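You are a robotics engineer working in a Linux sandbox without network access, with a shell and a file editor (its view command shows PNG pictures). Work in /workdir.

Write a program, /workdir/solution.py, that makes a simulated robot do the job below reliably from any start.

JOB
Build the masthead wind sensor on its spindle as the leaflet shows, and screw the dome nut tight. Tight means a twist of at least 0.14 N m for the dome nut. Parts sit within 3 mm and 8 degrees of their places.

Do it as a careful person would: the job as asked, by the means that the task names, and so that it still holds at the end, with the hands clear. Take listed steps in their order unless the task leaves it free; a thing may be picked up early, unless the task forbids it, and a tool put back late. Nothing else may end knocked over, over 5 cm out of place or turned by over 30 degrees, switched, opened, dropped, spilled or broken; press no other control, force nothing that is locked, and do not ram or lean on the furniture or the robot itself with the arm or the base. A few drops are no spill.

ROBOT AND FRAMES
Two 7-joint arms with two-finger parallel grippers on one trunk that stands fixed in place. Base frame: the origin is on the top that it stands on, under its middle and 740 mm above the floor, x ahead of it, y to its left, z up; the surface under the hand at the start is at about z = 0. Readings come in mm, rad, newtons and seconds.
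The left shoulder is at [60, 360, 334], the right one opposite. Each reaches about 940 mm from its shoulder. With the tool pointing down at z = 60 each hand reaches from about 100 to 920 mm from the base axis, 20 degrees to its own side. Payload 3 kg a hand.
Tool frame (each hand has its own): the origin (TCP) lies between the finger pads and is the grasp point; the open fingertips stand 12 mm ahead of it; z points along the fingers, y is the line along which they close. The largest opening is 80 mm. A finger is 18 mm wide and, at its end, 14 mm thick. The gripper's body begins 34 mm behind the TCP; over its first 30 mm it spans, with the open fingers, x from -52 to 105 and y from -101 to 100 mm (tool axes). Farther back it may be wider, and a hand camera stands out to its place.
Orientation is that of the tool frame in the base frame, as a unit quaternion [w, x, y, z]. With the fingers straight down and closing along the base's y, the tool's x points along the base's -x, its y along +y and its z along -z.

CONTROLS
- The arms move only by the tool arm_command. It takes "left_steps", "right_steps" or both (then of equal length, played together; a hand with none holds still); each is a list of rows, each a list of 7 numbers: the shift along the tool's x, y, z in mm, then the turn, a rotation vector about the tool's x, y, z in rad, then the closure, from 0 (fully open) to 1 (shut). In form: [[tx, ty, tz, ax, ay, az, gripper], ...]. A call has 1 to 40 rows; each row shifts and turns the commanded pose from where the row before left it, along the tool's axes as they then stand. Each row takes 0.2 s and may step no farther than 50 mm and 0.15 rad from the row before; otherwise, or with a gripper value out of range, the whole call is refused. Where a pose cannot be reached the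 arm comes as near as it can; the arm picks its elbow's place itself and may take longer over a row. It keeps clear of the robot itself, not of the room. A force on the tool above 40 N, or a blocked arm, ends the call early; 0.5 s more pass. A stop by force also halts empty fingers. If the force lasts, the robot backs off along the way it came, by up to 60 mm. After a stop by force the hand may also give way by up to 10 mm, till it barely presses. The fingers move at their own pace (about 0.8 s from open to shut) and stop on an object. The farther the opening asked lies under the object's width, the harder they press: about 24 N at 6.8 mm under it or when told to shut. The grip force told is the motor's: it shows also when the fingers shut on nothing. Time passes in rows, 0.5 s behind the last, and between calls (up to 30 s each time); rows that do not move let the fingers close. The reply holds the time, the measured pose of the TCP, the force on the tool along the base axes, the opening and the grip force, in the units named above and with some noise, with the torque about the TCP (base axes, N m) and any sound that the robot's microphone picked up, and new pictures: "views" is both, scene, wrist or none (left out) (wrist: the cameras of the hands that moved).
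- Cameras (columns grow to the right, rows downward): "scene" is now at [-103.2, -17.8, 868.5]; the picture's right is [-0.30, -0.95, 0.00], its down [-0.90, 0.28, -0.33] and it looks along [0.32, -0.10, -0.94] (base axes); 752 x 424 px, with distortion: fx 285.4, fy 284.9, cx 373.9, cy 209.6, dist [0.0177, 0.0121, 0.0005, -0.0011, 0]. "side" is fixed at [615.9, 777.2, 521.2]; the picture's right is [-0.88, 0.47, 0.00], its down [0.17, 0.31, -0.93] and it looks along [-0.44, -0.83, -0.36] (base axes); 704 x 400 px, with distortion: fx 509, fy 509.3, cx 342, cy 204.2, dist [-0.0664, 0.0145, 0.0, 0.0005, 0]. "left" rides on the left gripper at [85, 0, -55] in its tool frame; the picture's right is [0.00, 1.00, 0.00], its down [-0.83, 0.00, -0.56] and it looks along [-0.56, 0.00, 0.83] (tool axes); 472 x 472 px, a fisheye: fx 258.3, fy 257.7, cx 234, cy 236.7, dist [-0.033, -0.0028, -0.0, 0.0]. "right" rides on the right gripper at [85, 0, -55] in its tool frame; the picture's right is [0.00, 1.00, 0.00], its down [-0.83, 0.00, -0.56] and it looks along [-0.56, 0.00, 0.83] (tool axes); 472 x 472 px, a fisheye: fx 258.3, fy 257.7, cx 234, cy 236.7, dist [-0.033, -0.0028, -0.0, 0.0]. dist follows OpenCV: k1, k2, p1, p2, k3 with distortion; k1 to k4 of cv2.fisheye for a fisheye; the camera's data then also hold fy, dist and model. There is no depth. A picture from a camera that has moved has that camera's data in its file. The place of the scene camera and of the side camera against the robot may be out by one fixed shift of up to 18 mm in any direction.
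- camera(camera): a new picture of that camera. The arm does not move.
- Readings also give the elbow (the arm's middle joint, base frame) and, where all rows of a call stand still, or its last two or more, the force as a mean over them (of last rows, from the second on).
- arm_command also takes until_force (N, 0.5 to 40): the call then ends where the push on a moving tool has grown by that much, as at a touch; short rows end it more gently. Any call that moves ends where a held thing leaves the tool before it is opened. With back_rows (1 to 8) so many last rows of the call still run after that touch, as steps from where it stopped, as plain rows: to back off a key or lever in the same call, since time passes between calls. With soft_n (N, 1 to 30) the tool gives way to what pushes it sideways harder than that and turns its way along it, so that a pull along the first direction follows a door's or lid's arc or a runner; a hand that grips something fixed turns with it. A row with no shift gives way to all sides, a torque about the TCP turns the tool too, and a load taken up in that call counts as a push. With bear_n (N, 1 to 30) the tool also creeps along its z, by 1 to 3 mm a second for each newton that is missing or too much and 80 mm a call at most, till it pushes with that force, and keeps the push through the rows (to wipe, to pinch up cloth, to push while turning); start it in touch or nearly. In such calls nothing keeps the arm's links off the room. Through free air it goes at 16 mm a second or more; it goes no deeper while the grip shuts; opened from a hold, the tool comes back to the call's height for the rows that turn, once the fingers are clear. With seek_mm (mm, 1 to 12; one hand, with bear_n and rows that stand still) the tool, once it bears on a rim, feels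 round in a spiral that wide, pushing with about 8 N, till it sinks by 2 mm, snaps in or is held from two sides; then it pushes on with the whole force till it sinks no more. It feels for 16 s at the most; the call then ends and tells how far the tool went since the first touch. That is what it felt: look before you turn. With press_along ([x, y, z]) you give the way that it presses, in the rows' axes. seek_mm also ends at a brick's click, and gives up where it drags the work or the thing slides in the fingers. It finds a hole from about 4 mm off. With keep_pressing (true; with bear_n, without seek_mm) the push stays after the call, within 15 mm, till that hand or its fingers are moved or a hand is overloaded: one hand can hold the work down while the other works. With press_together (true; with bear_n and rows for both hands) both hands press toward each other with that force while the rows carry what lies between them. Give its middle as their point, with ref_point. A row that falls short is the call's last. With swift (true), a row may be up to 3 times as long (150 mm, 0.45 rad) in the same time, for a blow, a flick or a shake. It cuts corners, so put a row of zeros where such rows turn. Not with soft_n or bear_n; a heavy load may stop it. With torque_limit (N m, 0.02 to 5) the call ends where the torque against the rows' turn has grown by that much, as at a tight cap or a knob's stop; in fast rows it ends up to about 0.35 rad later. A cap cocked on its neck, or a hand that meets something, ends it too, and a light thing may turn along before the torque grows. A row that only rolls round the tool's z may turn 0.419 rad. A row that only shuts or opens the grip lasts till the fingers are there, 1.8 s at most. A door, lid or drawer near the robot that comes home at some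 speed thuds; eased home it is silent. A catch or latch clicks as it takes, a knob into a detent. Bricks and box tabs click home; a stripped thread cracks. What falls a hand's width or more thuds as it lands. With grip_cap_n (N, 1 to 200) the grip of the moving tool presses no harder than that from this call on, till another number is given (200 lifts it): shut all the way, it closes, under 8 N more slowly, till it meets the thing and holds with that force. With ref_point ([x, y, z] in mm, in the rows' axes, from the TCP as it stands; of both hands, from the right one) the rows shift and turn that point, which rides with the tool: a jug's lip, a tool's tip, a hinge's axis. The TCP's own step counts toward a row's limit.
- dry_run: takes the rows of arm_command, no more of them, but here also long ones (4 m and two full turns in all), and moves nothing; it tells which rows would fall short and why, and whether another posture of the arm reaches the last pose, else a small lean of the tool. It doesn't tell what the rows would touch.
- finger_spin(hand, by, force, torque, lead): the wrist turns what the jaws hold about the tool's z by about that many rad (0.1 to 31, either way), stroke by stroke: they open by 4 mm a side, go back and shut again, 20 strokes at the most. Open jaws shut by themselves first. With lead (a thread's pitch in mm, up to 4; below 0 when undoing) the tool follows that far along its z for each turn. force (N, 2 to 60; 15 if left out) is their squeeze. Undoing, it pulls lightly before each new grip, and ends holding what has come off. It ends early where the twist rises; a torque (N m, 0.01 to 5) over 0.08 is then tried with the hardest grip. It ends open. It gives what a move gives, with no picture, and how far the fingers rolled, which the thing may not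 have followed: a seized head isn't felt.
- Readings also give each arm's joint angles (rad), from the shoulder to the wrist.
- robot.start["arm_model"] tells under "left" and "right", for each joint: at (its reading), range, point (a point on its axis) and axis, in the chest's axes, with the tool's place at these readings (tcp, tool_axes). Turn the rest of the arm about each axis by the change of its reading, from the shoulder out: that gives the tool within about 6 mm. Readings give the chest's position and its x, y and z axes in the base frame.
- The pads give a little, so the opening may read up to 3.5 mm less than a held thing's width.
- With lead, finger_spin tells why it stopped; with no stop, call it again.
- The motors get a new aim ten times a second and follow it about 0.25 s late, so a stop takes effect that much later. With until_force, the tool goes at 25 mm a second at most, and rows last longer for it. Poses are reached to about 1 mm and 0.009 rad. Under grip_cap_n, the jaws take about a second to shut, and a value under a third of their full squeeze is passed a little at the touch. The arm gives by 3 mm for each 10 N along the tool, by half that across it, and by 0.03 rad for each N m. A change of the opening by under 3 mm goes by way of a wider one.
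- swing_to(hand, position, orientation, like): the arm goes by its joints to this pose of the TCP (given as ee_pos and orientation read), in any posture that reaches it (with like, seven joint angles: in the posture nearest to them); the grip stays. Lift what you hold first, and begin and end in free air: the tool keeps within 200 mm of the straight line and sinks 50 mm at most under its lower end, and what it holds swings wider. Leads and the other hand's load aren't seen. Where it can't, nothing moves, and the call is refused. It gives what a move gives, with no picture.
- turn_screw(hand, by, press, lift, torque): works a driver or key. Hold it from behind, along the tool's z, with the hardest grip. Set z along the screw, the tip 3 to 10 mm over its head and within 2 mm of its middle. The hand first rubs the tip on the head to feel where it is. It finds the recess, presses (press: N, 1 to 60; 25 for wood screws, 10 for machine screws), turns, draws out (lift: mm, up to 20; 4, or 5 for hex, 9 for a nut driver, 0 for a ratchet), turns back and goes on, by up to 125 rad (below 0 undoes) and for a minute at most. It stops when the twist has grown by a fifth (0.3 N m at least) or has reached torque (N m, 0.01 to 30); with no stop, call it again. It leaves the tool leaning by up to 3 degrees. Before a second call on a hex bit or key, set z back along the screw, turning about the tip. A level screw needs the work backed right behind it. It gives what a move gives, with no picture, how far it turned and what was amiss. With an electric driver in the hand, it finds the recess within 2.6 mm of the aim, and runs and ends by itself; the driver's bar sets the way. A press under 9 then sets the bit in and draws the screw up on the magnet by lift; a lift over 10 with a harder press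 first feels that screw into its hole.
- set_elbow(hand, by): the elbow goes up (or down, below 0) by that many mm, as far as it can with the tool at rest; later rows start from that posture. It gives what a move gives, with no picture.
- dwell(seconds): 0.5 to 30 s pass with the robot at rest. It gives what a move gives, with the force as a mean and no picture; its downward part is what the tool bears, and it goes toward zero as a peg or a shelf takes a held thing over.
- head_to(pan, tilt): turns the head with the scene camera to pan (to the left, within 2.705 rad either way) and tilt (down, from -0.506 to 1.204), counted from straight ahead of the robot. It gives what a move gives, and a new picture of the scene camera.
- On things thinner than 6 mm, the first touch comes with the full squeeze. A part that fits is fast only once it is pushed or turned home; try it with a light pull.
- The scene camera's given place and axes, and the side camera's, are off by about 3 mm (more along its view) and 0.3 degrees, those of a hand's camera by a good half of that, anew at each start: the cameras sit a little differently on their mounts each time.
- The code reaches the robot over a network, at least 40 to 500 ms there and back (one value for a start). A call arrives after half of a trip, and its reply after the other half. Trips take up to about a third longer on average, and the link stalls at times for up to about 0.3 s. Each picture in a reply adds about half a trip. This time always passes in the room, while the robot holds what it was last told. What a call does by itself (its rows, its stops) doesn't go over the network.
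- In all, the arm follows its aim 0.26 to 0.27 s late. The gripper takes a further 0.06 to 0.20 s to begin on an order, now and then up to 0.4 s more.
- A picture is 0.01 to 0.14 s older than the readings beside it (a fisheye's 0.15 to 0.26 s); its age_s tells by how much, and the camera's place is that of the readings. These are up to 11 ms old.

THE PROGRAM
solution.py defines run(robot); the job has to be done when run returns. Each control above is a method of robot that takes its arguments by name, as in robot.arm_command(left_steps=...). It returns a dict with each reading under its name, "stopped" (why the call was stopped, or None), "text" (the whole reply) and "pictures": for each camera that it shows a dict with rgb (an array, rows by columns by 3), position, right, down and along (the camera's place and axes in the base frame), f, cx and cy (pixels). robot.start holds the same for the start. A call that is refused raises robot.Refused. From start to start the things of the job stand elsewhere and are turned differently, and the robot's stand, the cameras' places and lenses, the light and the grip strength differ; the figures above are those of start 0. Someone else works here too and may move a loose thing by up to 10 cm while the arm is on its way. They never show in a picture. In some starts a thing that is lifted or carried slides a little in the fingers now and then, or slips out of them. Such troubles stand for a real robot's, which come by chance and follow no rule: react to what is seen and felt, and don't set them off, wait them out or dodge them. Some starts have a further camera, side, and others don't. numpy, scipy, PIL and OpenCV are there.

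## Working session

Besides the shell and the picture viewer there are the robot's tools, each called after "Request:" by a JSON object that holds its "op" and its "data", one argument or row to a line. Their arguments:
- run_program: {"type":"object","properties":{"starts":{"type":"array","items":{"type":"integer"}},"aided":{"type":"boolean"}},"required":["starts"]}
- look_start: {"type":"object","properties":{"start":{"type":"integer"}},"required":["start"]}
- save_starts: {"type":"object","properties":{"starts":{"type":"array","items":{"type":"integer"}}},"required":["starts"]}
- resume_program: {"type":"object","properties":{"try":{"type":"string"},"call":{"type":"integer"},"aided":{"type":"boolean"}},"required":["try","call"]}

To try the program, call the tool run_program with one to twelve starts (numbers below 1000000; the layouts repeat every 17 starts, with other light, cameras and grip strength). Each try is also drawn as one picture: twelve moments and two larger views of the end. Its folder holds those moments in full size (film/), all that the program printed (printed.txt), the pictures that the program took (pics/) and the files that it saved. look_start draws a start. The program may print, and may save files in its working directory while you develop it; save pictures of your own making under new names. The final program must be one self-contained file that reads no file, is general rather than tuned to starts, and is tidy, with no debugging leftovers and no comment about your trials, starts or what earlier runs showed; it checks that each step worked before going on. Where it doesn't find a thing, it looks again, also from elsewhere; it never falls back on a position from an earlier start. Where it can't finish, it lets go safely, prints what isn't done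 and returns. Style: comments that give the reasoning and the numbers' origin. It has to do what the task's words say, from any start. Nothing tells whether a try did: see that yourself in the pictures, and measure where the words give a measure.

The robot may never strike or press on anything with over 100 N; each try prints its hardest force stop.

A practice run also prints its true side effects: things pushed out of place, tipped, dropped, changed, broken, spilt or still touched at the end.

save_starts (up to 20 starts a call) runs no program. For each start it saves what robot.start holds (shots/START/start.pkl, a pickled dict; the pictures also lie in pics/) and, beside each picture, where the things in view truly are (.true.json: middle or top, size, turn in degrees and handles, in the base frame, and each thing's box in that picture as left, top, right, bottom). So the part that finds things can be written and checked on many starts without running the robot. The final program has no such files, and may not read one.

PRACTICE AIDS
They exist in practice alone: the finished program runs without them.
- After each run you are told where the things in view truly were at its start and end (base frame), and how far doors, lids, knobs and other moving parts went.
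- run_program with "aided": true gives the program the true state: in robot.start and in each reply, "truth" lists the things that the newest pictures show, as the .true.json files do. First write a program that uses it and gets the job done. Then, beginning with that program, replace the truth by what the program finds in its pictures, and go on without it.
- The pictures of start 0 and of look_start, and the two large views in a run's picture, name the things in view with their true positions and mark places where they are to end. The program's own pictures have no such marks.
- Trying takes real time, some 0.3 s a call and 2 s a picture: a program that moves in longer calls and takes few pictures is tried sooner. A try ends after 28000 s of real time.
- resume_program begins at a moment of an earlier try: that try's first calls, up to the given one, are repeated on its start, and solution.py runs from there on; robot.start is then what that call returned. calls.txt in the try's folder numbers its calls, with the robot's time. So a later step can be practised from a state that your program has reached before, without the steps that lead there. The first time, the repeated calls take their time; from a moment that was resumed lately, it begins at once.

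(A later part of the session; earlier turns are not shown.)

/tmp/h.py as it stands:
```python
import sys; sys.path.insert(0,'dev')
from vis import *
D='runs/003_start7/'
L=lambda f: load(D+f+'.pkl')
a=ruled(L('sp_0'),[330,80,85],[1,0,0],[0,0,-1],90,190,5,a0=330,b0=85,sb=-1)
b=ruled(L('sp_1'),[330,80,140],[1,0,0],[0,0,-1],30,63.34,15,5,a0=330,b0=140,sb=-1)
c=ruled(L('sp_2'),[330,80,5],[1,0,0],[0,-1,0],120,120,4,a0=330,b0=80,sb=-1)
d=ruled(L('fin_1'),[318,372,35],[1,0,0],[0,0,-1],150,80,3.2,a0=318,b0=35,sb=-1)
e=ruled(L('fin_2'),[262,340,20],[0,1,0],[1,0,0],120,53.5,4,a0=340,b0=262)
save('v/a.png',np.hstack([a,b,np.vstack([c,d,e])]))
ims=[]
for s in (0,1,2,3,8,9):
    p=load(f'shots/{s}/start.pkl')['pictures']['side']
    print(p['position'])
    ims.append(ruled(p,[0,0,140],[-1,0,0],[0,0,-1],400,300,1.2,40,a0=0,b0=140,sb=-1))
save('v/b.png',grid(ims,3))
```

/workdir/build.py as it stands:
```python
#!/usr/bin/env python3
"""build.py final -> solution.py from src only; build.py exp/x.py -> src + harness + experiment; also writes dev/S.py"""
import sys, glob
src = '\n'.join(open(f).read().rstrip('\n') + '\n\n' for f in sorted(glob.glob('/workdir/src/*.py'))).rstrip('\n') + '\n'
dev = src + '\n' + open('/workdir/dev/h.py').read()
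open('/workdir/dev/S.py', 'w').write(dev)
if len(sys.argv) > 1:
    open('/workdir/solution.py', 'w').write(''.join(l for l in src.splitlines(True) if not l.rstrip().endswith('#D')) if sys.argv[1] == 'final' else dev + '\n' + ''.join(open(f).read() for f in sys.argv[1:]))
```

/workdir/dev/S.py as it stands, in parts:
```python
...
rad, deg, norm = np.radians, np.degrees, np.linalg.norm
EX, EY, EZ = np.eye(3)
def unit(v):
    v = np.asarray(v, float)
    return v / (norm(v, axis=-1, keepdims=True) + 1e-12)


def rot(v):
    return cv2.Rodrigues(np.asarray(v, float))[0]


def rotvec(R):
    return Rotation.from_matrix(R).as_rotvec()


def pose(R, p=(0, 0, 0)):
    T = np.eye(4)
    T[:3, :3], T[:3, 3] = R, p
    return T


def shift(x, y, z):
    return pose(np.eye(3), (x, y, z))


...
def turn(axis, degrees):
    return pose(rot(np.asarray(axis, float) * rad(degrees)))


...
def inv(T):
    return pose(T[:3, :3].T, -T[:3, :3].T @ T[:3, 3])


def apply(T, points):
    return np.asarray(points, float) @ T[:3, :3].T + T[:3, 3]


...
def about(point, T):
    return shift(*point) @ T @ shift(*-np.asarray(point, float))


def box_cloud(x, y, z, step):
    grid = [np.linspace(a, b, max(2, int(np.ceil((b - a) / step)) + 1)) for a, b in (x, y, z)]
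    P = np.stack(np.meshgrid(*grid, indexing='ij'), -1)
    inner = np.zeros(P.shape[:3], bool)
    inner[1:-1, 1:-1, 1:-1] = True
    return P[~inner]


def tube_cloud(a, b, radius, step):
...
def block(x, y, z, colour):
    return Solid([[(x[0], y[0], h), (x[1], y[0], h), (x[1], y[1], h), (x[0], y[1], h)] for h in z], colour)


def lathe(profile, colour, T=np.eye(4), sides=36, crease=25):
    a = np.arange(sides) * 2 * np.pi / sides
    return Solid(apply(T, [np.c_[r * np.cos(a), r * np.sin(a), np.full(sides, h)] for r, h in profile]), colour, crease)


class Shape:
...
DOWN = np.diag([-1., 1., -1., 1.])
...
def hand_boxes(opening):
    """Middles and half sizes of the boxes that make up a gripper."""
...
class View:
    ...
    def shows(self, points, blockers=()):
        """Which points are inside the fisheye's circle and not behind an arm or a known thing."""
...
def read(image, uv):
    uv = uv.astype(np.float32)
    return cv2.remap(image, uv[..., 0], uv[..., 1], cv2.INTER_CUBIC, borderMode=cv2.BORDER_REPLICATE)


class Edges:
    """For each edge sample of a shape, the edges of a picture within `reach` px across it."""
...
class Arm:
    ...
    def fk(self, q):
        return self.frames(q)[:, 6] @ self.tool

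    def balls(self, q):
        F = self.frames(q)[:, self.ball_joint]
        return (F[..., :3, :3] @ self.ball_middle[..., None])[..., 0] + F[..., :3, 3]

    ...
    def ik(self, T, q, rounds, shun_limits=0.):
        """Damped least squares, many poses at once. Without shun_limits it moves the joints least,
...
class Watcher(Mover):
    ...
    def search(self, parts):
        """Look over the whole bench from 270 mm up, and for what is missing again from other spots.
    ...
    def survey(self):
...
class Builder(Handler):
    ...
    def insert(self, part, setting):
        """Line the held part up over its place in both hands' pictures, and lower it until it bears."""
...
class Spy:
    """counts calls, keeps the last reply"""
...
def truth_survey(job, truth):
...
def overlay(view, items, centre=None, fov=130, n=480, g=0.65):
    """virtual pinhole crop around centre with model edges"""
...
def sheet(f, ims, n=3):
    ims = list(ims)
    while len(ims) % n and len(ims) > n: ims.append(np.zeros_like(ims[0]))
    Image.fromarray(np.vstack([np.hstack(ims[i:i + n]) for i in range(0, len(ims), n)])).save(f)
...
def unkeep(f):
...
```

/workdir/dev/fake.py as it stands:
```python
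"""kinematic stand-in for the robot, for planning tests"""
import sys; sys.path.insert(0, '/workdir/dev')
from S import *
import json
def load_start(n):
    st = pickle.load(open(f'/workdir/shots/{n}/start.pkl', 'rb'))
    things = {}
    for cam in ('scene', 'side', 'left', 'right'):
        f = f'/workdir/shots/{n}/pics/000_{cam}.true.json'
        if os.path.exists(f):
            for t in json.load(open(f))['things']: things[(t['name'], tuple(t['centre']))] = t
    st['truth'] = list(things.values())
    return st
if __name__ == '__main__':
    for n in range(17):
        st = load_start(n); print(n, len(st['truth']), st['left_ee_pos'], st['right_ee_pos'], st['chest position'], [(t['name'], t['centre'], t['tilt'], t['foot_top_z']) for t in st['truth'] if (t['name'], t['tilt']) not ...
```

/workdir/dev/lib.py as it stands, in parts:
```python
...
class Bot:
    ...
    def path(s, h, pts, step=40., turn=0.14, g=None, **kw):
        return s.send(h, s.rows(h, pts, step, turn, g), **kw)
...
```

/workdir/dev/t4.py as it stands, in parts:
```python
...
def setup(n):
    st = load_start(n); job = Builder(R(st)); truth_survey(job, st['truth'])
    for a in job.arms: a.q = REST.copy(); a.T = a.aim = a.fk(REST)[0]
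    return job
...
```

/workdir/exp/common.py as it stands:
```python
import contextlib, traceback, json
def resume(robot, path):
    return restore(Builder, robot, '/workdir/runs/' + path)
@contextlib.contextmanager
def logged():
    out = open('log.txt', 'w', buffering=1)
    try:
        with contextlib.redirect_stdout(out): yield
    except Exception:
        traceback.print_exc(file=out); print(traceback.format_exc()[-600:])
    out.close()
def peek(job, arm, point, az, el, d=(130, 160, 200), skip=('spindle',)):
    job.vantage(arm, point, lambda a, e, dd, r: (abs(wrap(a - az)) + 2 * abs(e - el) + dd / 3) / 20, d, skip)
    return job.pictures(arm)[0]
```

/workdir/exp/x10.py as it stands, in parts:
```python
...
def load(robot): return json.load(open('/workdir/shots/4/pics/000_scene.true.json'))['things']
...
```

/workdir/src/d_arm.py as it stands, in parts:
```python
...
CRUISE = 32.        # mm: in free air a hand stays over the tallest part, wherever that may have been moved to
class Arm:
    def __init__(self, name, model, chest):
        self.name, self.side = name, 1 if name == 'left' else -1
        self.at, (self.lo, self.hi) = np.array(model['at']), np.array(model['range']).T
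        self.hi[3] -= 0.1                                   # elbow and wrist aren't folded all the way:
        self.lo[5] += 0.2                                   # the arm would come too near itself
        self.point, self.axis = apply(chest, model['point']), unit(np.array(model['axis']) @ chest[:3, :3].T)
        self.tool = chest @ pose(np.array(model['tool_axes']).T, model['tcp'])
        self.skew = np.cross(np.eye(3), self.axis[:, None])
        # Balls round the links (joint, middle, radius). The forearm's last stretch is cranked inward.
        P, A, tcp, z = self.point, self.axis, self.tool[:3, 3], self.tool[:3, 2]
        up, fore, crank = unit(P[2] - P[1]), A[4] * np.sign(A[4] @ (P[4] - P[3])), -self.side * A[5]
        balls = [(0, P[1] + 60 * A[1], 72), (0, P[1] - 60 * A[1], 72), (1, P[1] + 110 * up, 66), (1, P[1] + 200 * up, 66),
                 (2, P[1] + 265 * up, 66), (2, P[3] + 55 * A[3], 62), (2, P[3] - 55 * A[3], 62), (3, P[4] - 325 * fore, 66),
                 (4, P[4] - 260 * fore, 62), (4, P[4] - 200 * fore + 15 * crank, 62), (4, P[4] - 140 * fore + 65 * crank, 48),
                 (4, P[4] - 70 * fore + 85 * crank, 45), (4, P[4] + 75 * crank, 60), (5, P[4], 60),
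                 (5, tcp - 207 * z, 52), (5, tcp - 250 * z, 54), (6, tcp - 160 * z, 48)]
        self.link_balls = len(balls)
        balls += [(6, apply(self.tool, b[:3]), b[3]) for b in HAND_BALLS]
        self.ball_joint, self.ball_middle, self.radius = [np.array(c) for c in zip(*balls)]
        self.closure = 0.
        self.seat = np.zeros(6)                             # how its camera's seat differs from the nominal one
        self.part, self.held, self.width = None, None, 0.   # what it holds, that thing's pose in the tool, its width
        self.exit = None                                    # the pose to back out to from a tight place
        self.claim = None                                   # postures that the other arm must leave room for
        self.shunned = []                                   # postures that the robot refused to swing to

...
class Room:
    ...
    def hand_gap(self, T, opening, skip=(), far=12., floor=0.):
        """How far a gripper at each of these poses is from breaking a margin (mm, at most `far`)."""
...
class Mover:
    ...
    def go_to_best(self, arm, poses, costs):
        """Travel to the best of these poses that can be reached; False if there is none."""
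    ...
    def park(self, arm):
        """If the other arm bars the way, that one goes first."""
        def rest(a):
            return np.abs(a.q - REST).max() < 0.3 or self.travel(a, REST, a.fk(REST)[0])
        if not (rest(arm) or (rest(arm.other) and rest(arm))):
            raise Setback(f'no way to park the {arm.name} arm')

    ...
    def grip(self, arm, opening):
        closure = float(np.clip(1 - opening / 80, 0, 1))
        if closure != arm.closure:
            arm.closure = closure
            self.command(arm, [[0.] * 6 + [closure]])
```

```bash
cd /workdir && grep -v REFUSED runs/022_start0/log.txt | cut -c1-900
```

```text
OK  [-1.   -0.19 -0.23  2.84 -1.54 -0.    0.13] got [-1.01 -0.19 -0.21  2.85 -1.52 -0.    0.1 ] miss [0.7 0.3] own 68
OK  [-1.15 -0.17  1.29  2.85  0.47 -0.45 -0.14] got [-1.14 -0.17  1.28  2.85  0.46 -0.45 -0.14] miss [0.3 0.2] own 81
OK  [-1.19 -0.42  0.07  2.81 -0.97  0.6   0.9 ] got [-1.18 -0.41  0.05  2.81 -0.98  0.6   0.91] miss [0.9 0.2] own 89
OK  [-0.93 -0.17 -0.24  2.79  0.32  0.24  0.27] got [-0.88 -0.17 -0.3   2.79  0.3   0.24  0.28] miss [1.  0.4] own 49
OK  [-0.46 -0.55  0.27  2.89  0.63 -0.02 -1.1 ] got [-0.46 -0.55  0.25  2.9   0.51 -0.03 -1.01] miss [0.5 0.4] own 115
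OK  [-1.06 -0.16  0.54  2.86  0.21 -0.09  0.23] got [-1.03 -0.15  0.54  2.86  0.3  -0.09  0.15] miss [0.3 0.2] own 106
OK  [-0.62 -0.42  0.21  2.88 -0.38 -0.27  0.88] got [-0.62 -0.42  0.22  2.89 -0.3  -0.27  0.83] miss [0.5 0.3] own 88
OK  [-0.82 -0.25  0.73  2.8  -2.08  0.41 -0.26] got [-0.77 -0.24  0.67  2.8  -2.08  0.42 -0.27] miss [0.4 0.1] own 72
OK  [-0.62 -0.2   0.33  2.93 -1.    0.48 -1.59] got [-0.6  -0.2   0.31  2.93 -1.01  0.48 -1.58] miss [0.4 0.2] own 35
OK  [-0.91 -0.12 -0.18  2.8  -0.41  0.4   0.3 ] got [-0.97 -0.12 -0.12  2.8  -0.39  0.39  0.29] miss [0.5 0.2] own 83
OK  [-1.28 -0.34  1.06  2.73 -1.74  0.09 -0.64] got [-1.21 -0.31  0.99  2.73 -1.73  0.12 -0.67] miss [0.8 0.4] own 63
OK  [-1.22 -0.32  0.01  2.94 -0.73 -0.33 -1.2 ] got [-1.24 -0.31  0.04  2.94 -0.73 -0.35 -1.2 ] miss [0.6 0.2] own 60
OK  [-0.86 -0.06  0.5   2.84  0.97  0.13 -0.38] got [-0.78 -0.06  0.41  2.85  0.97  0.12 -0.38] miss [0.2 0.2] own 115
OK  [-0.76 -0.15 -0.09  2.85  1.93  0.23 -0.74] got [-0.76 -0.15 -0.08  2.85  1.94  0.23 -0.74] miss [0.5 0.2] own 100
OK  [-0.93 -0.37 -0.28  2.85  1.6  -0.05  0.47] got [-0.93 -0.37 -0.29  2.85  1.59 -0.06  0.48] miss [0.7 0.3] own 41
OK  [-0.59 -0.42  0.76  2.97  2.25 -0.19  0.38] got [-0.61 -0.42  0.79  2.97  2.24 -0.19  0.4 ] miss [0.5 0.4] own 36
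OK  [-0.38 -0.54 -0.19  3.01  2.15 -0.22  0.91] got [-0.39 -0.53 -0.17  3.01  2.15 -0.21  0.91] miss [0.4 0.4] own 22
OK  [-0.3  -0.33  0.44  2.91  0.95 -0.1  -0.42] got [-0.28 -0.32  0.42  2.91  0.97 -0.11 -0.43] miss [0.6 0.4] own 99
OK  [-0.34 -0.42  0.13  3.02  0.1   1.25  0.24] got [-0.34 -0.42  0.13  3.02  0.11  1.25  0.24] miss [0.5 0.2] own 40
OK  [-1.18 -0.41  0.27  2.98 -0.86  0.38 -0.82] got [-1.16 -0.4   0.24  2.98 -0.89  0.38 -0.81] miss [0.6 0.4] own 26
OK  [-0.93 -0.48  0.41  3.02  0.49  0.6   0.97] got [-0.91 -0.48  0.39  3.02  0.47  0.59  0.98] miss [0.4 0.2] own 67
OK  [-1.12 -0.39  0.91  2.78  0.31  1.03 -0.21] got [-1.06 -0.36  0.85  2.78  0.28  1.02 -0.19] miss [0.2 0.1] own 102
OK  [-0.48 -0.35 -0.04  2.94  2.39 -0.06 -0.51] got [-0.5  -0.35 -0.01  2.96  2.33 -0.05 -0.44] miss [0.2 0.2] own 35
OK  [-0.83 -0.52  0.61  2.81  1.77  0.39 -1.93] got [-0.8  -0.51  0.58  2.81  1.77  0.37 -1.94] miss [0.5 0.1] own 118
OK  [-1.13 -0.15  0.82  2.9   1.24  0.14 -2.5 ] got [-1.05 -0.14  0.74  2.9   1.21  0.13 -2.48] miss [0.7 0.2] own 82
OK  [-1.09 -0.34  0.61  2.84  0.82 -0.07 -0.86] got [-1.13 -0.35  0.66  2.82  0.91 -0.06 -0.93] miss [0.4 0.2] own 111
OK  [-0.75 -0.43 -0.32  2.74  0.71  0.69  0.25] got [-0.76 -0.43 -0.31  2.74  0.72  0.7   0.25] miss [0.3 0.2] own 102
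OK  [-1.18 -0.39 -0.38  3.01 -1.37  0.24 -1.64] got [-1.15 -0.39 -0.42  3.01 -1.39  0.24 -1.63] miss [0.4 0.3] own 15
OK  [-0.48 -0.53  0.24  2.84  0.07  0.17  0.07] got [-0.46 -0.52  0.22  2.84  0.02  0.17  0.11] miss [0.4 0.2] own 130
OK  [-0.84 -0.1   0.63  2.73  1.42  0.87 -1.46] got [-0.84 -0.1   0.62  2.73  1.42  0.87 -1.46] miss [0.4 0.2] own 144
OK  [-0.42 -0.28  0.22  2.87  2.4  -0.23 -0.58] got [-0.41 -0.28  0.23  2.88  2.33 -0.23 -0.5 ] miss [0.7 0.3] own 78
OK  [-1.23  0.06 -0.38  2.87  0.64 -0.22  0.31] got [-1.17  0.06 -0.45  2.88  0.61 -0.22  0.33] miss [1.  0.1] own 21
OK  [-0.4  -0.57  0.13  2.91 -0.87  0.63 -1.22] got [-0.39 -0.56  0.12  2.91 -0.88  0.64 -1.22] miss [0.6 0.3] own 56
OK  [-0.42 -0.46 -0.46  2.75  0.12  0.63  0.42] got [-0.45 -0.45 -0.43  2.75  0.15  0.62  0.4 ] miss [0.3 0.2] own 142
OK  [-0.73 -0.19 -0.48  2.88 -1.94 -0.49  0.29] got [-0.71 -0.19 -0.5   2.88 -1.93 -0.49  0.27] miss [1.1 0.4] own 40
OK  [-0.92 -0.35  0.87  2.81 -0.69  0.88 -0.14] got [-0.93 -0.36  0.87  2.81 -0.69  0.87 -0.14] miss [0.4 0.2] own 62
False [-0.64 -0.25 -0.01  2.3   0.    1.1  -0.  ]
[ 431.69 -642.48  348.83] -> [50.  0. 14.] {'stopped': None, 'right hand would fall short': "row 12, 13, 14, 15, 16, 17, 18, 19, 20, 21, 22, 23, 24, 25, 26, 27, 28, 29, 30 (row 12: the arm would meet the robot's body; short by 27.0 mm and 0.017 rad; no clear posture reaches the last pose from here)", 'truth': [{'name': 'vane hub', 'centre': [87.0, 25.0, 15.0], 'size': [43.0, 43.0, 29.0], 'yaw': 118.0, 'tilt': 0, 'foot_top_z': [0.0, 29.0]}, {'name': 'spacer collar', 'centre': [91.0, 165.0, 8.0], 'size': [38.0, 38.0, 16.0], 'yaw': 43.0, 'tilt': 0, 'foot_top_z': [0.0, 16.0]}, {'name': 'cup hub', 'centre': [317.0, -32.0, 15.0], 'size': [43.0, 43.0, 29.0], 'yaw': -93.0, 'tilt': 0, 'foot_top_z':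 [0.0, 29.0]}, {'name': 'tail fin', 'centre': [218.0, 272.0, 34.0], 'size': [124.0, 8.0, 56.0], 'yaw': 0.0, 'tilt': 2, 'foot_top_z': [3.0, 64.0]}, {'name': 'nose weight', 'centre': [278.0, 140.0, 7.0], 
[ 431.69 -642.48  348.83] -> [87. 25. 14.] {'stopped': None, 'right hand would fall short': "row 12, 13, 14, 15, 16, 17, 18, 19, 20, 21, 22, 23, 24, 25, 26, 27, 28, 29, 30 (row 12: the arm would meet the robot's body; short by 14.0 mm and 0.017 rad; no clear posture reaches the last pose from here; it does with the tool turned by [-0.367, 0.367, 0.0] rad about the base axes)", 'truth': [{'name': 'vane hub', 'centre': [87.0, 25.0, 15.0], 'size': [43.0, 43.0, 29.0], 'yaw': 118.0, 'tilt': 0, 'foot_top_z': [0.0, 29.0]}, {'name': 'spacer collar', 'centre': [91.0, 165.0, 8.0], 'size': [38.0, 38.0, 16.0], 'yaw': 43.0, 'tilt': 0, 'foot_top_z': [0.0, 16.0]}, {'name': 'cup hub', 'centre': [317.0, -32.0, 15.0], 'size': [43.0, 43.0, 29.0], 'yaw': -93.0, 'tilt': 0, 'foot_top_z': [0.0, 29.0]}, {'name': 'tail fin', 'centre': [218.0, 272.0, 34.0], 'size': [124.0, 8.0, 56.0], 'yaw': 0.0, 'tilt': 2, 'foot
[ 431.69 -642.48  348.83] -> [87. 25. 14.] {'stopped': None, 'right hand would fall short': "row 16, 17, 18, 19, 20, 21, 22, 23, 24, 25, 26, 27, 28, 29 (row 16: the arm would meet the robot's body; short by 25.0 mm and 0.017 rad; no clear posture reaches the last pose from here; it does with the tool turned by [-0.244, 0.0, 0.105] rad about the base axes)", 'truth': [{'name': 'vane hub', 'centre': [87.0, 25.0, 15.0], 'size': [43.0, 43.0, 29.0], 'yaw': 118.0, 'tilt': 0, 'foot_top_z': [0.0, 29.0]}, {'name': 'spacer collar', 'centre': [91.0, 165.0, 8.0], 'size': [38.0, 38.0, 16.0], 'yaw': 43.0, 'tilt': 0, 'foot_top_z': [0.0, 16.0]}, {'name': 'cup hub', 'centre': [317.0, -32.0, 15.0], 'size':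 [43.0, 43.0, 29.0], 'yaw': -93.0, 'tilt': 0, 'foot_top_z': [0.0, 29.0]}, {'name': 'tail fin', 'centre': [218.0, 272.0, 34.0], 'size': [124.0, 8.0, 56.0], 'yaw': 0.0, 'tilt': 2, 'foot_top_z': [3.0, 64.0]
[ 431.69 -642.48  348.83] -> [  0.   0. 110.] {'stopped': None, 'right hand would fall short': "row 12, 13, 14, 15, 16, 17, 18, 19, 20, 21, 22, 23, 24, 25, 26, 27, 28, 29, 30 (row 12: the arm would meet the robot's body; short by 22.0 mm and 0.017 rad; no clear posture reaches the last pose from here)", 'truth': [{'name': 'vane hub', 'centre': [87.0, 25.0, 15.0], 'size': [43.0, 43.0, 29.0], 'yaw': 118.0, 'tilt': 0, 'foot_top_z': [0.0, 29.0]}, {'name': 'spacer collar', 'centre': [91.0, 165.0, 8.0], 'size': [38.0, 38.0, 16.0], 'yaw': 43.0, 'tilt': 0, 'foot_top_z': [0.0, 16.0]}, {'name': 'cup hub', 'centre': [317.0, -32.0, 15.0], 'size': [43.0, 43.0, 29.0], 'yaw': -93.0, 'tilt': 0, 'foot_top_z': [0.0, 29.0]}, {'name': 'tail fin', 'centre': [218.0, 272.0, 34.0], 'size': [124.0, 8.0, 56.0], 'yaw': 0.0, 'tilt': 2, 'foot_top_z': [3.0, 64.0]}, {'name': 'nose weight', 'centre': [278.0, 140.0, 7.0
True [ 0.68  0.74  0.67  1.74 -0.58  0.87  1.61]
[260. 270. 120.] -> [110. 330.  35.] {'stopped': None, 'right hand would fall short': "row 7, 8, 9, 10, 11, 12, 13, 14, 15, 16, 17, 18, 19, 20, 21, 22, 23, 24, 25, 26, 27, 28, 29, 30 (row 7: the arm would meet the robot's body; short by 6.0 mm and 0.0 rad; no clear posture reaches the last pose from here)", 'truth': [{'name': 'vane hub', 'centre': [87.0, 25.0, 15.0], 'size': [43.0, 43.0, 29.0], 'yaw': 118.0, 'tilt': 0, 'foot_top_z': [0.0, 29.0]}, {'name': 'spacer collar', 'centre': [91.0, 165.0, 8.0], 'size': [38.0, 38.0, 16.0], 'yaw': 43.0, 'tilt': 0, 'foot_top_z': [0.0, 16.0]}, {'name': 'cup hub', 'centre': [317.0, -32.0, 15.0], 'size':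 [43.0, 43.0, 29.0], 'yaw': -93.0, 'tilt': 0, 'foot_top_z': [0.0, 29.0]}, {'name': 'tail fin', 'centre': [218.0, 272.0, 34.0], 'size': [124.0, 8.0, 56.0], 'yaw': 0.0, 'tilt': 2, 'foot_top_z': [3.0, 64.0]}, {'name': 'nose weight', 'centre': [278.0, 140.0,
[260. 270. 120.] -> [185. 272.  35.] {'stopped': None, 'right hand would fall short': "row 12, 13, 14, 15, 16, 17, 18, 19, 20, 21, 22, 23, 24, 25, 26, 27, 28, 29, 30 (row 12: the arm would meet the robot's body; short by 4.0 mm and 0.0 rad; no clear posture reaches the last pose from here; it does with the tool turned by [0.367, 0.367, 0.0] rad about the base axes)", 'truth': [{'name': 'vane hub', 'centre': [87.0, 25.0, 15.0], 'size': [43.0, 43.0, 29.0], 'yaw': 118.0, 'tilt': 0, 'foot_top_z': [0.0, 29.0]}, {'name': 'spacer collar', 'centre': [91.0, 165.0, 8.0], 'size': [38.0, 38.0, 16.0], 'yaw': 43.0, 'tilt': 0, 'foot_top_z': [0.0, 16.0]}, {'name': 'cup hub', 'centre': [317.0, -32.0, 15.0], 'size': [43.0, 43.0, 29.0], 'yaw': -93.0, 'tilt': 0, 'foot_top_z': [0.0, 29.0]}, {'name': 'tail fin', 'centre': [218.0, 272.0, 34.0], 'size': [124.0, 8.0, 56.0], 'yaw': 0.0, 'tilt': 2, 'foot_top_z': [
```

```bash
cd /workdir && python3 - <<'E'
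p='src/d_arm.py'; s=open(p).read()
s=s.replace('''        self.hi[3] -= 0.1                                   # elbow and wrist aren't folded all the way:
        self.lo[5] += 0.2                                   # the arm would come too near itself
''','')
open(p,'w').write(s)
E
cat > exp/x12.py <<'E'
def run(robot):
  with logged():
    job = Builder(Spy(robot)); truth_survey(job, robot.start['truth']); rng = np.random.default_rng(1); data = []
    job.park(job.right); job.park(job.left)
    def dry(arm, goal, n=40):
        w, d = rotvec(arm.aim[:3, :3].T @ goal[:3, :3]), goal[:3, 3] - arm.aim[:3, 3]
        rows = [[*((arm.aim[:3, :3] @ rot(w * i / n)).T @ d / n).tolist(), *(w / n).tolist(), arm.closure] for i in range(n)]
        r = robot.dry_run(**{arm.name + '_steps': rows})
        data.append(dict(arm=arm.name, q=arm.q, aim=arm.aim, goal=goal, opening=arm.opening, other=arm.other.q, text=r.get(arm.name + ' hand would fall short')))
    for arm in job.arms[::-1]:
        job.grip(arm, 53); s = arm.side
        for target, (x, y) in [((0, 0), (180, 120 * s)), ((0, 0), (210, 0)), ((0, 0), (180, -110 * s)), ((0, 0), (80, 170 * s)), ((60, -360 * s), (290, -280 * s)), ((60, -360 * s), (200, -180 * s)), ((60, 360 * s), (290, 300 * s)), ((60, 360 * s), (160, 160 * s))]:
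            for rep in range(2):
                away = unit(np.r_[x - target[0], y - target[1], 0])
                poses = np.array([shift(x, y, rng.uniform(70, 110)) @ turn(np.cross(EZ, away), rng.uniform(0, 35)) @ turn(unit(np.r_[rng.normal(size=2), 0]), 12) @ turn(EZ, rng.uniform(0, 360)) @ DOWN for _ in range(200)])
                poses = poses[job.room.hand_gap(poses, 53, floor=CRUISE) > 5][:20]
                ok = len(poses) and job.go_to_best(arm, poses, rng.random(len(poses)) * 2); print(arm.name, x, y, ok, arm.q)
                if not ok: continue
                for k in range(16):
                    p = np.r_[target, 15] + np.r_[away[:2] * rng.uniform(20, 90) + rng.normal(0, 40, 2), 0]
                    goal = pose(rot(rng.normal(0, 0.12, 3)) @ arm.aim[:3, :3], p); dry(arm, goal)
        job.park(arm)
    pickle.dump(data, open('probe.pkl', 'wb'))
E
python3 build.py exp/common.py exp/x12.py
```

```text
(no output)
```

Request:
{"op": "run_program", "data": {
  "starts": [5],
  "aided": true
}}

```text
start 5: the program ran to its end; ended at 332 s after 605 calls; force stops 0; side effects: none; picture: runs/023_start5/film.png
truly, at the start (base frame, mm): vane hub middle [344.0, 267.0, 15.0], turned 119.0 degrees; spacer collar middle [234.0, 145.0, 8.0], turned 1.0 degrees; cup hub middle [399.0, -75.0, 15.0], turned -48.0 degrees; tail fin middle [318.0, 322.0, 34.0], turned 0.0 degrees; nose weight middle [369.0, 162.0, 7.0], turned 52.0 degrees; cup arm middle [286.0, -25.0, 9.0], turned -162.0 degrees; cup arm middle [398.0, -232.0, 7.0], turned 36.0 degrees; cup arm middle [221.0, -356.0, 7.0], turned -145.0 degrees; dome nut middle [239.0, -150.0, 11.0], turned -104.0 degrees; leaflet middle [670.0, -71.0, 133.0], turned -86.0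 degrees
truly, at the end (base frame, mm): vane hub middle [344.0, 267.0, 15.0], turned 119.0 degrees; spacer collar middle [234.0, 145.0, 8.0], turned 1.0 degrees; cup hub middle [399.0, -75.0, 15.0], turned -48.0 degrees; tail fin middle [318.0, 322.0, 34.0], turned 0.0 degrees; nose weight middle [369.0, 162.0, 7.0], turned 52.0 degrees; cup arm middle [286.0, -25.0, 9.0], turned -162.0 degrees; cup arm middle [398.0, -232.0, 7.0], turned 36.0 degrees; cup arm middle [221.0, -356.0, 7.0], turned -145.0 degrees; dome nut middle [239.0, -150.0, 11.0], turned -104.0 degrees
```

```bash
cd /workdir && cat runs/023_start5/log.txt | cut -c1-300
```

```text
right 180 -120 True [-0.35  0.62  0.64  2.7  -2.33 -0.31 -0.34]
right 180 -120 True [ 1.74  0.07 -0.81  2.75 -2.64 -0.18 -0.5 ]
right 210 0 True [-0.46  0.88  1.28  2.64 -1.18  0.69 -1.07]
right 210 0 True [-0.2   0.64  1.27  2.56 -1.03  0.88 -1.91]
right 180 110 True [ 0.95  0.39  0.28  2.16  0.23  1.   -0.7 ]
right 180 110 True [ 0.93  0.36  0.26  2.23  0.48  0.92 -0.25]
right 80 -170 True [ 0.07  0.45  1.38  2.85  2.4  -0.34 -1.51]
right 80 -170 True [ 0.24  0.32  1.37  2.84  2.46 -0.4   0.47]
right 290 280 True [ 1.06  0.82 -0.02  1.53  0.91  1.15  0.56]
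right 290 280 True [0.89 0.74 0.32 1.76 0.3  0.59 1.13]
right 200 180 True [ 0.53  0.52  0.69  2.27 -1.01  0.33 -0.86]
right 200 180 True [ 0.29  0.64  0.92  2.24 -0.15  0.46 -0.64]
right 290 -300 True [-0.04  0.12  0.34  2.75 -0.14  0.99 -0.71]
right 290 -300 True [-1.32 -0.66  1.65  2.72  0.72  1.34 -2.11]
right 160 -160 True [-0.39  0.33  1.67  2.88  2.28 -0.34 -0.76]
right 160 -160 True [ 0.77  0.1   0.74  2.8   2.47 -0.4  -1.11]
left 180 120 True [ 0.5   0.1   0.34  2.79 -2.49 -0.07 -0.7 ]
left 180 120 True [-0.19  0.17  0.89  2.82 -2.38 -0.09 -1.98]
left 210 0 True [-0.05  0.32  1.09  2.55 -0.08  0.77 -0.44]
left 210 0 True [0.6  0.14 0.49 2.65 0.56 0.56 0.04]
left 180 -110 True [1.07 0.45 0.22 2.12 0.01 1.   0.45]
left 180 -110 True [ 1.18  0.31  0.15  2.33 -0.2   0.69  0.73]
REFUSED left it found no way there; nothing moved [-0.46  0.48  1.93  2.64  2.03 -0.46 -2.21] [-0.09  0.4   1.62  2.9   2.37 -0.35 -2.79] [-0.65 -0.25 -0.    2.3  -0.    1.1   0.01]
left 80 170 True [ 1.2   0.01  0.61  2.86  2.7  -0.34 -2.79]
left 80 170 True [ 0.58  0.22  1.15  2.8   2.55 -0.45 -2.49]
left 290 -280 True [ 1.06  0.83  0.11  1.39  0.25  1.18 -1.22]
left 290 -280 True [ 0.73  0.76  0.49  1.83 -0.21  0.46 -2.76]
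left 200 -180 True [ 1.07  0.43  0.2   2.17  0.4   0.58 -1.01]
left 200 -180 True [ 0.98  0.44  0.35  2.31  0.67  0.18 -1.33]
left 290 300 True [ 1.75  0.67 -1.23  2.68  0.58  1.17 -0.58]
left 290 300 True [ 1.97  0.57 -1.37  2.82  0.6   0.93 -0.99]
left 160 160 True [ 0.67 -0.04  0.46  2.83 -0.    1.    1.18]
left 160 160 True [-0.68  0.77  1.49  2.8  -0.75  1.21 -0.37]
```

```bash
cd /workdir && cat > dev/t5.py <<'E'
import sys, re; sys.path.insert(0, '/workdir/dev')
from t4 import *
job = setup(5); data = pickle.load(open('/workdir/runs/023_start5/probe.pkl', 'rb'))
why_ = collections.Counter(); rows = []
for d in data:
    if not d['text']: why_['ok'] += 1; first = None
    else:
        m = re.search(r'\(row (\d+): ([^;]*); short by ([\d.]+)', d['text']); why_[m.group(2)] += 1; first = int(m.group(1))
        if 'body' not in m.group(2): continue
    arm = getattr(job, d['arm']); w, dd = rotvec(d['aim'][:3, :3].T @ d['goal'][:3, :3]), d['goal'][:3, 3] - d['aim'][:3, 3]
    q = d['q']; Q = []
    for i in range(1, (first or 40) + 1):
        (q,), miss = arm.ik(pose(d['aim'][:3, :3] @ rot(w * i / 40), d['aim'][:3, 3] + dd * i / 40), q, 4); Q.append(q)
    rows.append(dict(arm=arm.name, Q=np.array(Q), hit=first is not None, other=d['other'], opening=d['opening'], miss=miss[0], step=norm(dd) / 40))
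print(why_)
pickle.dump(rows, open('/workdir/v/probe_rows.pkl', 'wb'))
E
python3 dev/t5.py; cat > dev/t6.py <<'E'
import sys, re; sys.path.insert(0, '/workdir/dev')
from t4 import *
job = setup(5); rows = pickle.load(open('/workdir/v/probe_rows.pkl', 'rb'))
bodies = dict(pedestal=np.vstack([tube_cloud((0, 0, 0), (0, 0, 50), 54, 4), tube_cloud((0, 0, 50), (0, 0, 95), 40, 4)]), bracket=box_cloud((-118, 72), (-29, 29), (92, 120), 4), pole=tube_cloud((-10, 0, 118), (-140, 0, 800), 20, 6))
feet = {s: np.vstack([tube_cloud((60, y, 0), (60, y, 140), 76, 6), tube_cloud((60, y, 140), (60, y, 230), 58, 6), box_cloud((-95, 60), (y - 96, y + 96), (0, 60), 8)]) for s, y in ((1, 360), (-1, -360))}
trees = {k: cKDTree(v) for k, v in {**bodies, **feet}.items()}
def dists(r, q):
    arm = getattr(job, r['arm']); T = arm.fk(q)[0]; C = arm.balls(q)[0]; n = arm.link_balls; out = {}
    mid, half = hand_boxes(r['opening'])
    for name, key, P in [(k, k, v) for k, v in bodies.items()] + [('ownfoot', arm.side, feet[arm.side]), ('otherfoot', -arm.side, feet[-arm.side])]:
        L = apply(inv(T), P); L = L[norm(L, axis=1) < 260]
        if len(L):
            D = norm(np.maximum(np.abs(L[:, None] - mid) - half, 0), axis=2).min(0); out[name, 'box%d' % D.argmin()] = D.min()
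        lo = 8 if name == 'ownfoot' else 2
        D = trees[key].query(C[lo:n])[0] - arm.radius[lo:n]; out[name, 'ball%d' % (lo + D.argmin())] = D.min()
    O = arm.other.balls(r['other'])[0]; D = norm(C[:, None] - O, axis=-1) - arm.radius[:, None] - arm.radius; i, j = np.unravel_index(D.argmin(), D.shape); out['other%d' % j, 'ball%d' % i] = D.min()
    D = norm(C[12:, None] - C[:4], axis=-1) - arm.radius[12:, None] - arm.radius[:4]; i, j = np.unravel_index(D.argmin(), D.shape); out['own%d' % j, 'ball%d' % (12 + i)] = D.min()
    return out
hit, free = collections.defaultdict(list), collections.defaultdict(list)
for r in rows:
    if r['miss'] > 3e-3: continue
    if r['hit']:
        o = dists(r, r['Q'][-1]); k = min(o, key=o.get); hit[k].append(round(o[k]))
        if len(r['Q']) > 1:
            for k, v in dists(r, r['Q'][-2]).items(): free[k].append(v)
    else:
        for k, v in dists(r, r['Q'][-1]).items(): free[k].append(v)
for k in sorted(hit): print(k, 'hit', sorted(hit[k]), ' free min', np.sort(free[k])[:3].round())
E
python3 dev/t6.py
```

```text
Counter({"the arm would meet the robot's body": 423, 'ok': 64, 'joint 4 at its end (1 is at the shoulder)': 13, 'the arm would meet the other arm': 10, 'the arm is stretched': 2})
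('bracket', 'box0') hit [0, 0, 0, 0, 0]  free min [0. 0. 0.]
('bracket', 'box5') hit [0]  free min [0. 0. 0.]
('bracket', 'box6') hit [0, 0, 0, 0, 0, 0]  free min [0. 0. 0.]
('other0', 'ball11') hit [-21]  free min [-22. -18. 194.]
('other0', 'ball12') hit [-45, -44, -42, -41, -39, -34, -30, -29, -25, -15, -11, -7, -1, 0, 0, 2, 3, 4, 4, 12, 12, 19, 21, 22, 23]  free min [-43. -40. -39.]
('other0', 'ball15') hit [17]  free min [26. 30. 34.]
('other1', 'ball12') hit [-1, 0, 3, 4, 6, 7, 7, 8, 9, 10, 10, 15, 15]  free min [2. 3. 6.]
('other1', 'ball15') hit [2, 6, 12, 13, 15, 18, 21]  free min [ 6.  9. 14.]
('otherfoot', 'box0') hit [12, 14, 14, 14, 15, 15, 15, 16, 16, 16, 16, 17, 17, 17, 18, 20, 20, 21, 21, 21, 22, 22, 23, 23]  free min [15. 19. 19.]
('otherfoot', 'box3') hit [19, 20, 21, 22, 22, 22, 22, 22, 22, 23, 23, 23, 23, 23, 23, 23, 23, 23, 23, 24, 24, 24, 24, 24, 24, 25, 25]  free min [23. 24. 25.]
('otherfoot', 'box6') hit [12, 14, 15, 16, 17, 17, 18]  free min [16. 16. 16.]
('otherfoot', 'box7') hit [20, 21, 21, 22, 23, 25]  free min [24. 25. 27.]
('own0', 'ball12') hit [-10]  free min [15. 57. 60.]
('own0', 'ball15') hit [0, 1, 3, 4, 4, 5, 6, 6, 7, 7, 7, 8, 8, 10, 10, 11, 17]  free min [3. 5. 8.]
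('own1', 'ball12') hit [-24, -19, -12, -11, -10, -10, -10, -9, -8, -7, -7, -6, -6, -5, -5, -5, 2, 3]  free min [-23. -17.  -7.]
('ownfoot', 'ball12') hit [-22, -19]  free min [-20. -17.   4.]
('ownfoot', 'box0') hit [13, 13, 14, 15, 15, 15, 16, 16, 17, 17, 17, 18, 18, 18, 18, 19, 19, 19, 20, 21, 21, 21, 21, 21, 21, 22, 22, 22, 22, 22, 22, 22, 23, 23, 23, 23, 23, 23]  free min [15. 17. 18.]
('ownfoot', 'box10') hit [18, 24]  free min [29. 30. 45.]
('ownfoot', 'box6') hit [13, 13, 14, 14, 15, 15, 15, 15, 16, 16, 16, 16, 16, 17, 17, 19, 19, 19, 21, 21, 21, 22, 25]  free min [16. 16. 17.]
('ownfoot', 'box7') hit [23, 24, 24, 25, 27]  free min [28. 29. 29.]
('pedestal', 'box0') hit [0, 0, 0, 0, 0, 0, 0, 0, 0, 0, 0, 0, 0, 0, 0, 0, 0, 0, 0, 0, 0, 0, 0, 0, 0, 0, 0, 0, 0, 0, 0, 0, 0, 0, 0, 0, 0, 0, 0, 0, 0, 0, 0, 0, 0, 0, 0, 0, 0, 0, 0, 0, 0, 0]  free min [0. 0. 0.]
('pedestal', 'box10') hit [0, 0, 0, 0, 0, 0, 0, 0, 0, 0, 0, 0, 0, 0]  free min [0. 0. 0.]
('pedestal', 'box3') hit [0, 0, 0, 0, 0, 0, 0, 0, 0, 0, 0, 0, 0, 0, 0, 0, 0, 0]  free min [0. 0. 0.]
('pedestal', 'box6') hit [0, 0, 0, 0, 0, 0, 0, 0, 0, 0]  free min [0. 0. 0.]
('pedestal', 'box7') hit [0, 0, 0, 0, 0, 0, 0, 0, 0, 0, 0, 0, 0, 0, 0]  free min [0. 0. 0.]
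('pole', 'ball11') hit [-30]  free min [-27.  11.  11.]
('pole', 'ball12') hit [-48, -41, -41, -41, -41, -39, -38, -37, -34, -33, -32, -31, -30, -28, -28, -27, -26, -24, -23, -23, -22, -21, -21, -21, -21, -20, -20, -20, -20, -19, -19, -17, -17, -16, -15, -15, -14, -13, -12, -11, -10, -10, -9, -8, -7, -7, -6, -4, -4, -3, -2, 9]  free min [-54. -46. -39.]
('pole', 'ball13') hit [-27, -22, -17, -17, -16, -16, -15, -15, -14, -12, -12, -10, -10, -7, -7, -6, -6, -5, -4, -1]  free min [-44. -25. -19.]
('pole', 'ball6') hit [4, 13, 16]  free min [15. 25. 25.]
('pole', 'ball7') hit [-19, -15]  free min [8.]
```

```bash
cd /workdir && cat dev/sv.py && cat > dev/t7.py <<'E'
import sys; sys.path.insert(0, '/workdir/dev')
from t4 import *
vs = unkeep('/workdir/runs/020_start34/survey.pkl')['vs']
st = Shape(block((-118, 72), (-29, 29), (92, 120), 'x'), lathe([(54, 0), (54, 50)], 'x'), lathe([(40, 50), (40, 92)], 'x'))
c = np.array([20, 0, 70.]); ims = []
for v in vs:
    if v.shows(np.array([c, (72, 0, 110)])).all(): ims.append((norm(v.T[:3, 3] - c), overlay(v, [(st, np.eye(4))], c, 300, 520, 0.5)))
ims.sort(key=lambda x: x[0]); print(len(ims)); sheet('/workdir/v/a.png', [i for _, i in ims[:6]])
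E
python3 dev/t7.py
```

```text
import sys; sys.path.insert(0, '/workdir/dev')
from fake import *
import glob
def survey_data(n):
    d = unkeep(glob.glob(f'/workdir/runs/01[89]_start{n + 17}/survey.pkl')[0]); return d['vs'], load_start(n)['truth']
11
```

View /workdir/v/a.png

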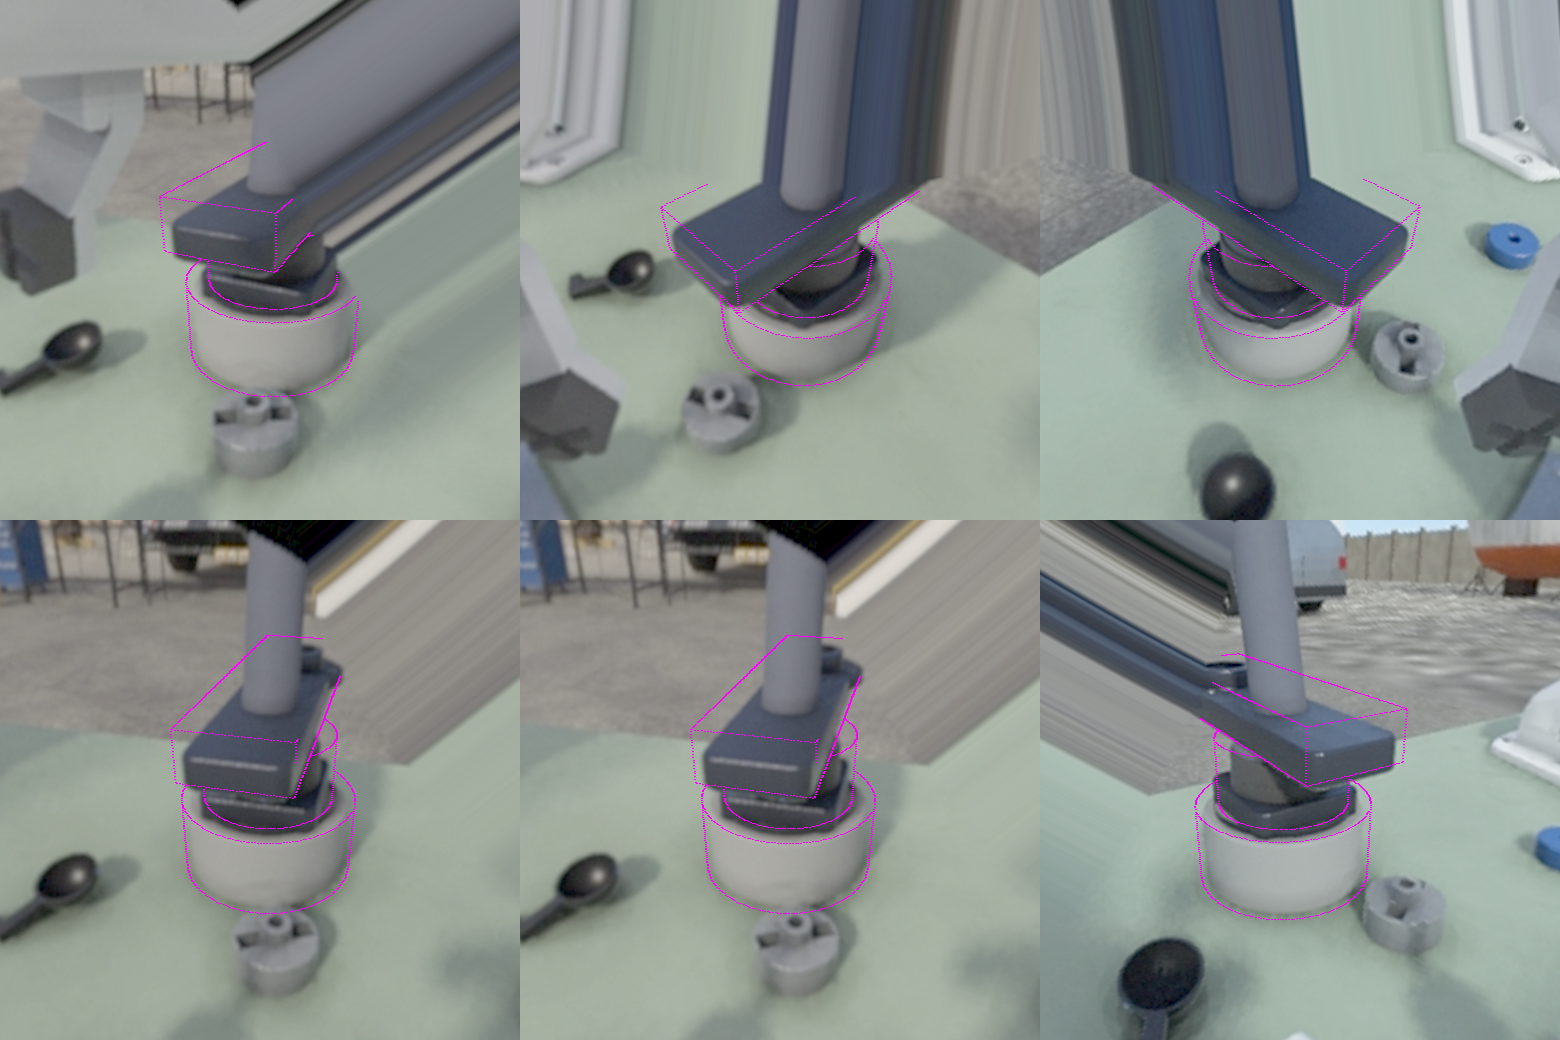

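```bash
cd /workdir && cat > dev/t7.py <<'E'
import sys; sys.path.insert(0, '/workdir/dev')
from t4 import *
from scipy.optimize import minimize
vs = unkeep('/workdir/runs/020_start34/survey.pkl')['vs']
c = np.array([20, 0, 70.]); vs = [v for v in vs if v.shows(np.array([c, (72, 0, 110)])).all()]
def shape(p): return Shape(block((-118, p[0]), (-p[1], p[2]), (p[3], p[4]), 'x'), lathe([(p[5], 0), (p[5], p[6])], 'x'), lathe([(p[7], 120), (p[7], 300)], 'x', shift(p[8], 0, 0) @ about((0, 0, 110), turn(EY, p[9])), sides=16))
def score(p):
    s = shape(p); E = [Edges(v, s, np.eye(4), 3, ()) for v in vs]; E = [e for e in E if e.count]
    return sum((e.sure * np.exp(-0.5 * (e.at / 1.2) ** 2)).max(1) @ e.span for e in E) / sum(e.span.sum() for e in E)
p = np.array([69, 26, 26, 93, 110, 51, 45, 15, -10, -11.])
for it in range(3):
    for k in range(len(p)):
        c_ = [(score(p + d * np.eye(len(p))[k]), d) for d in (np.arange(-6, 6.1, 1.5) if it == 0 else np.arange(-1.5, 1.6, 0.75))]; p[k] += max(c_)[1]
    print(p, score(p))
ims = sorted([(norm(v.T[:3, 3] - c), overlay(v, [(shape(p), np.eye(4))], c, 300, 400, 0.5)) for v in vs], key=lambda x: x[0]); sheet('/workdir/v/a.png', [i for _, i in ims[1:9]], 4)
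E
python3 dev/t7.py
```

```text
[ 75.   29.   29.   91.5 108.5  48.   51.   18.   -8.5 -11. ] 0.5392099425519573
[ 74.25  27.5   27.5   90.75 107.75  48.75  51.    17.25  -7.   -11.  ] 0.6070134318896205
[ 73.5   26.75  26.75  90.   107.    48.75  51.    16.5   -5.5  -11.  ] 0.6498713572450148
```

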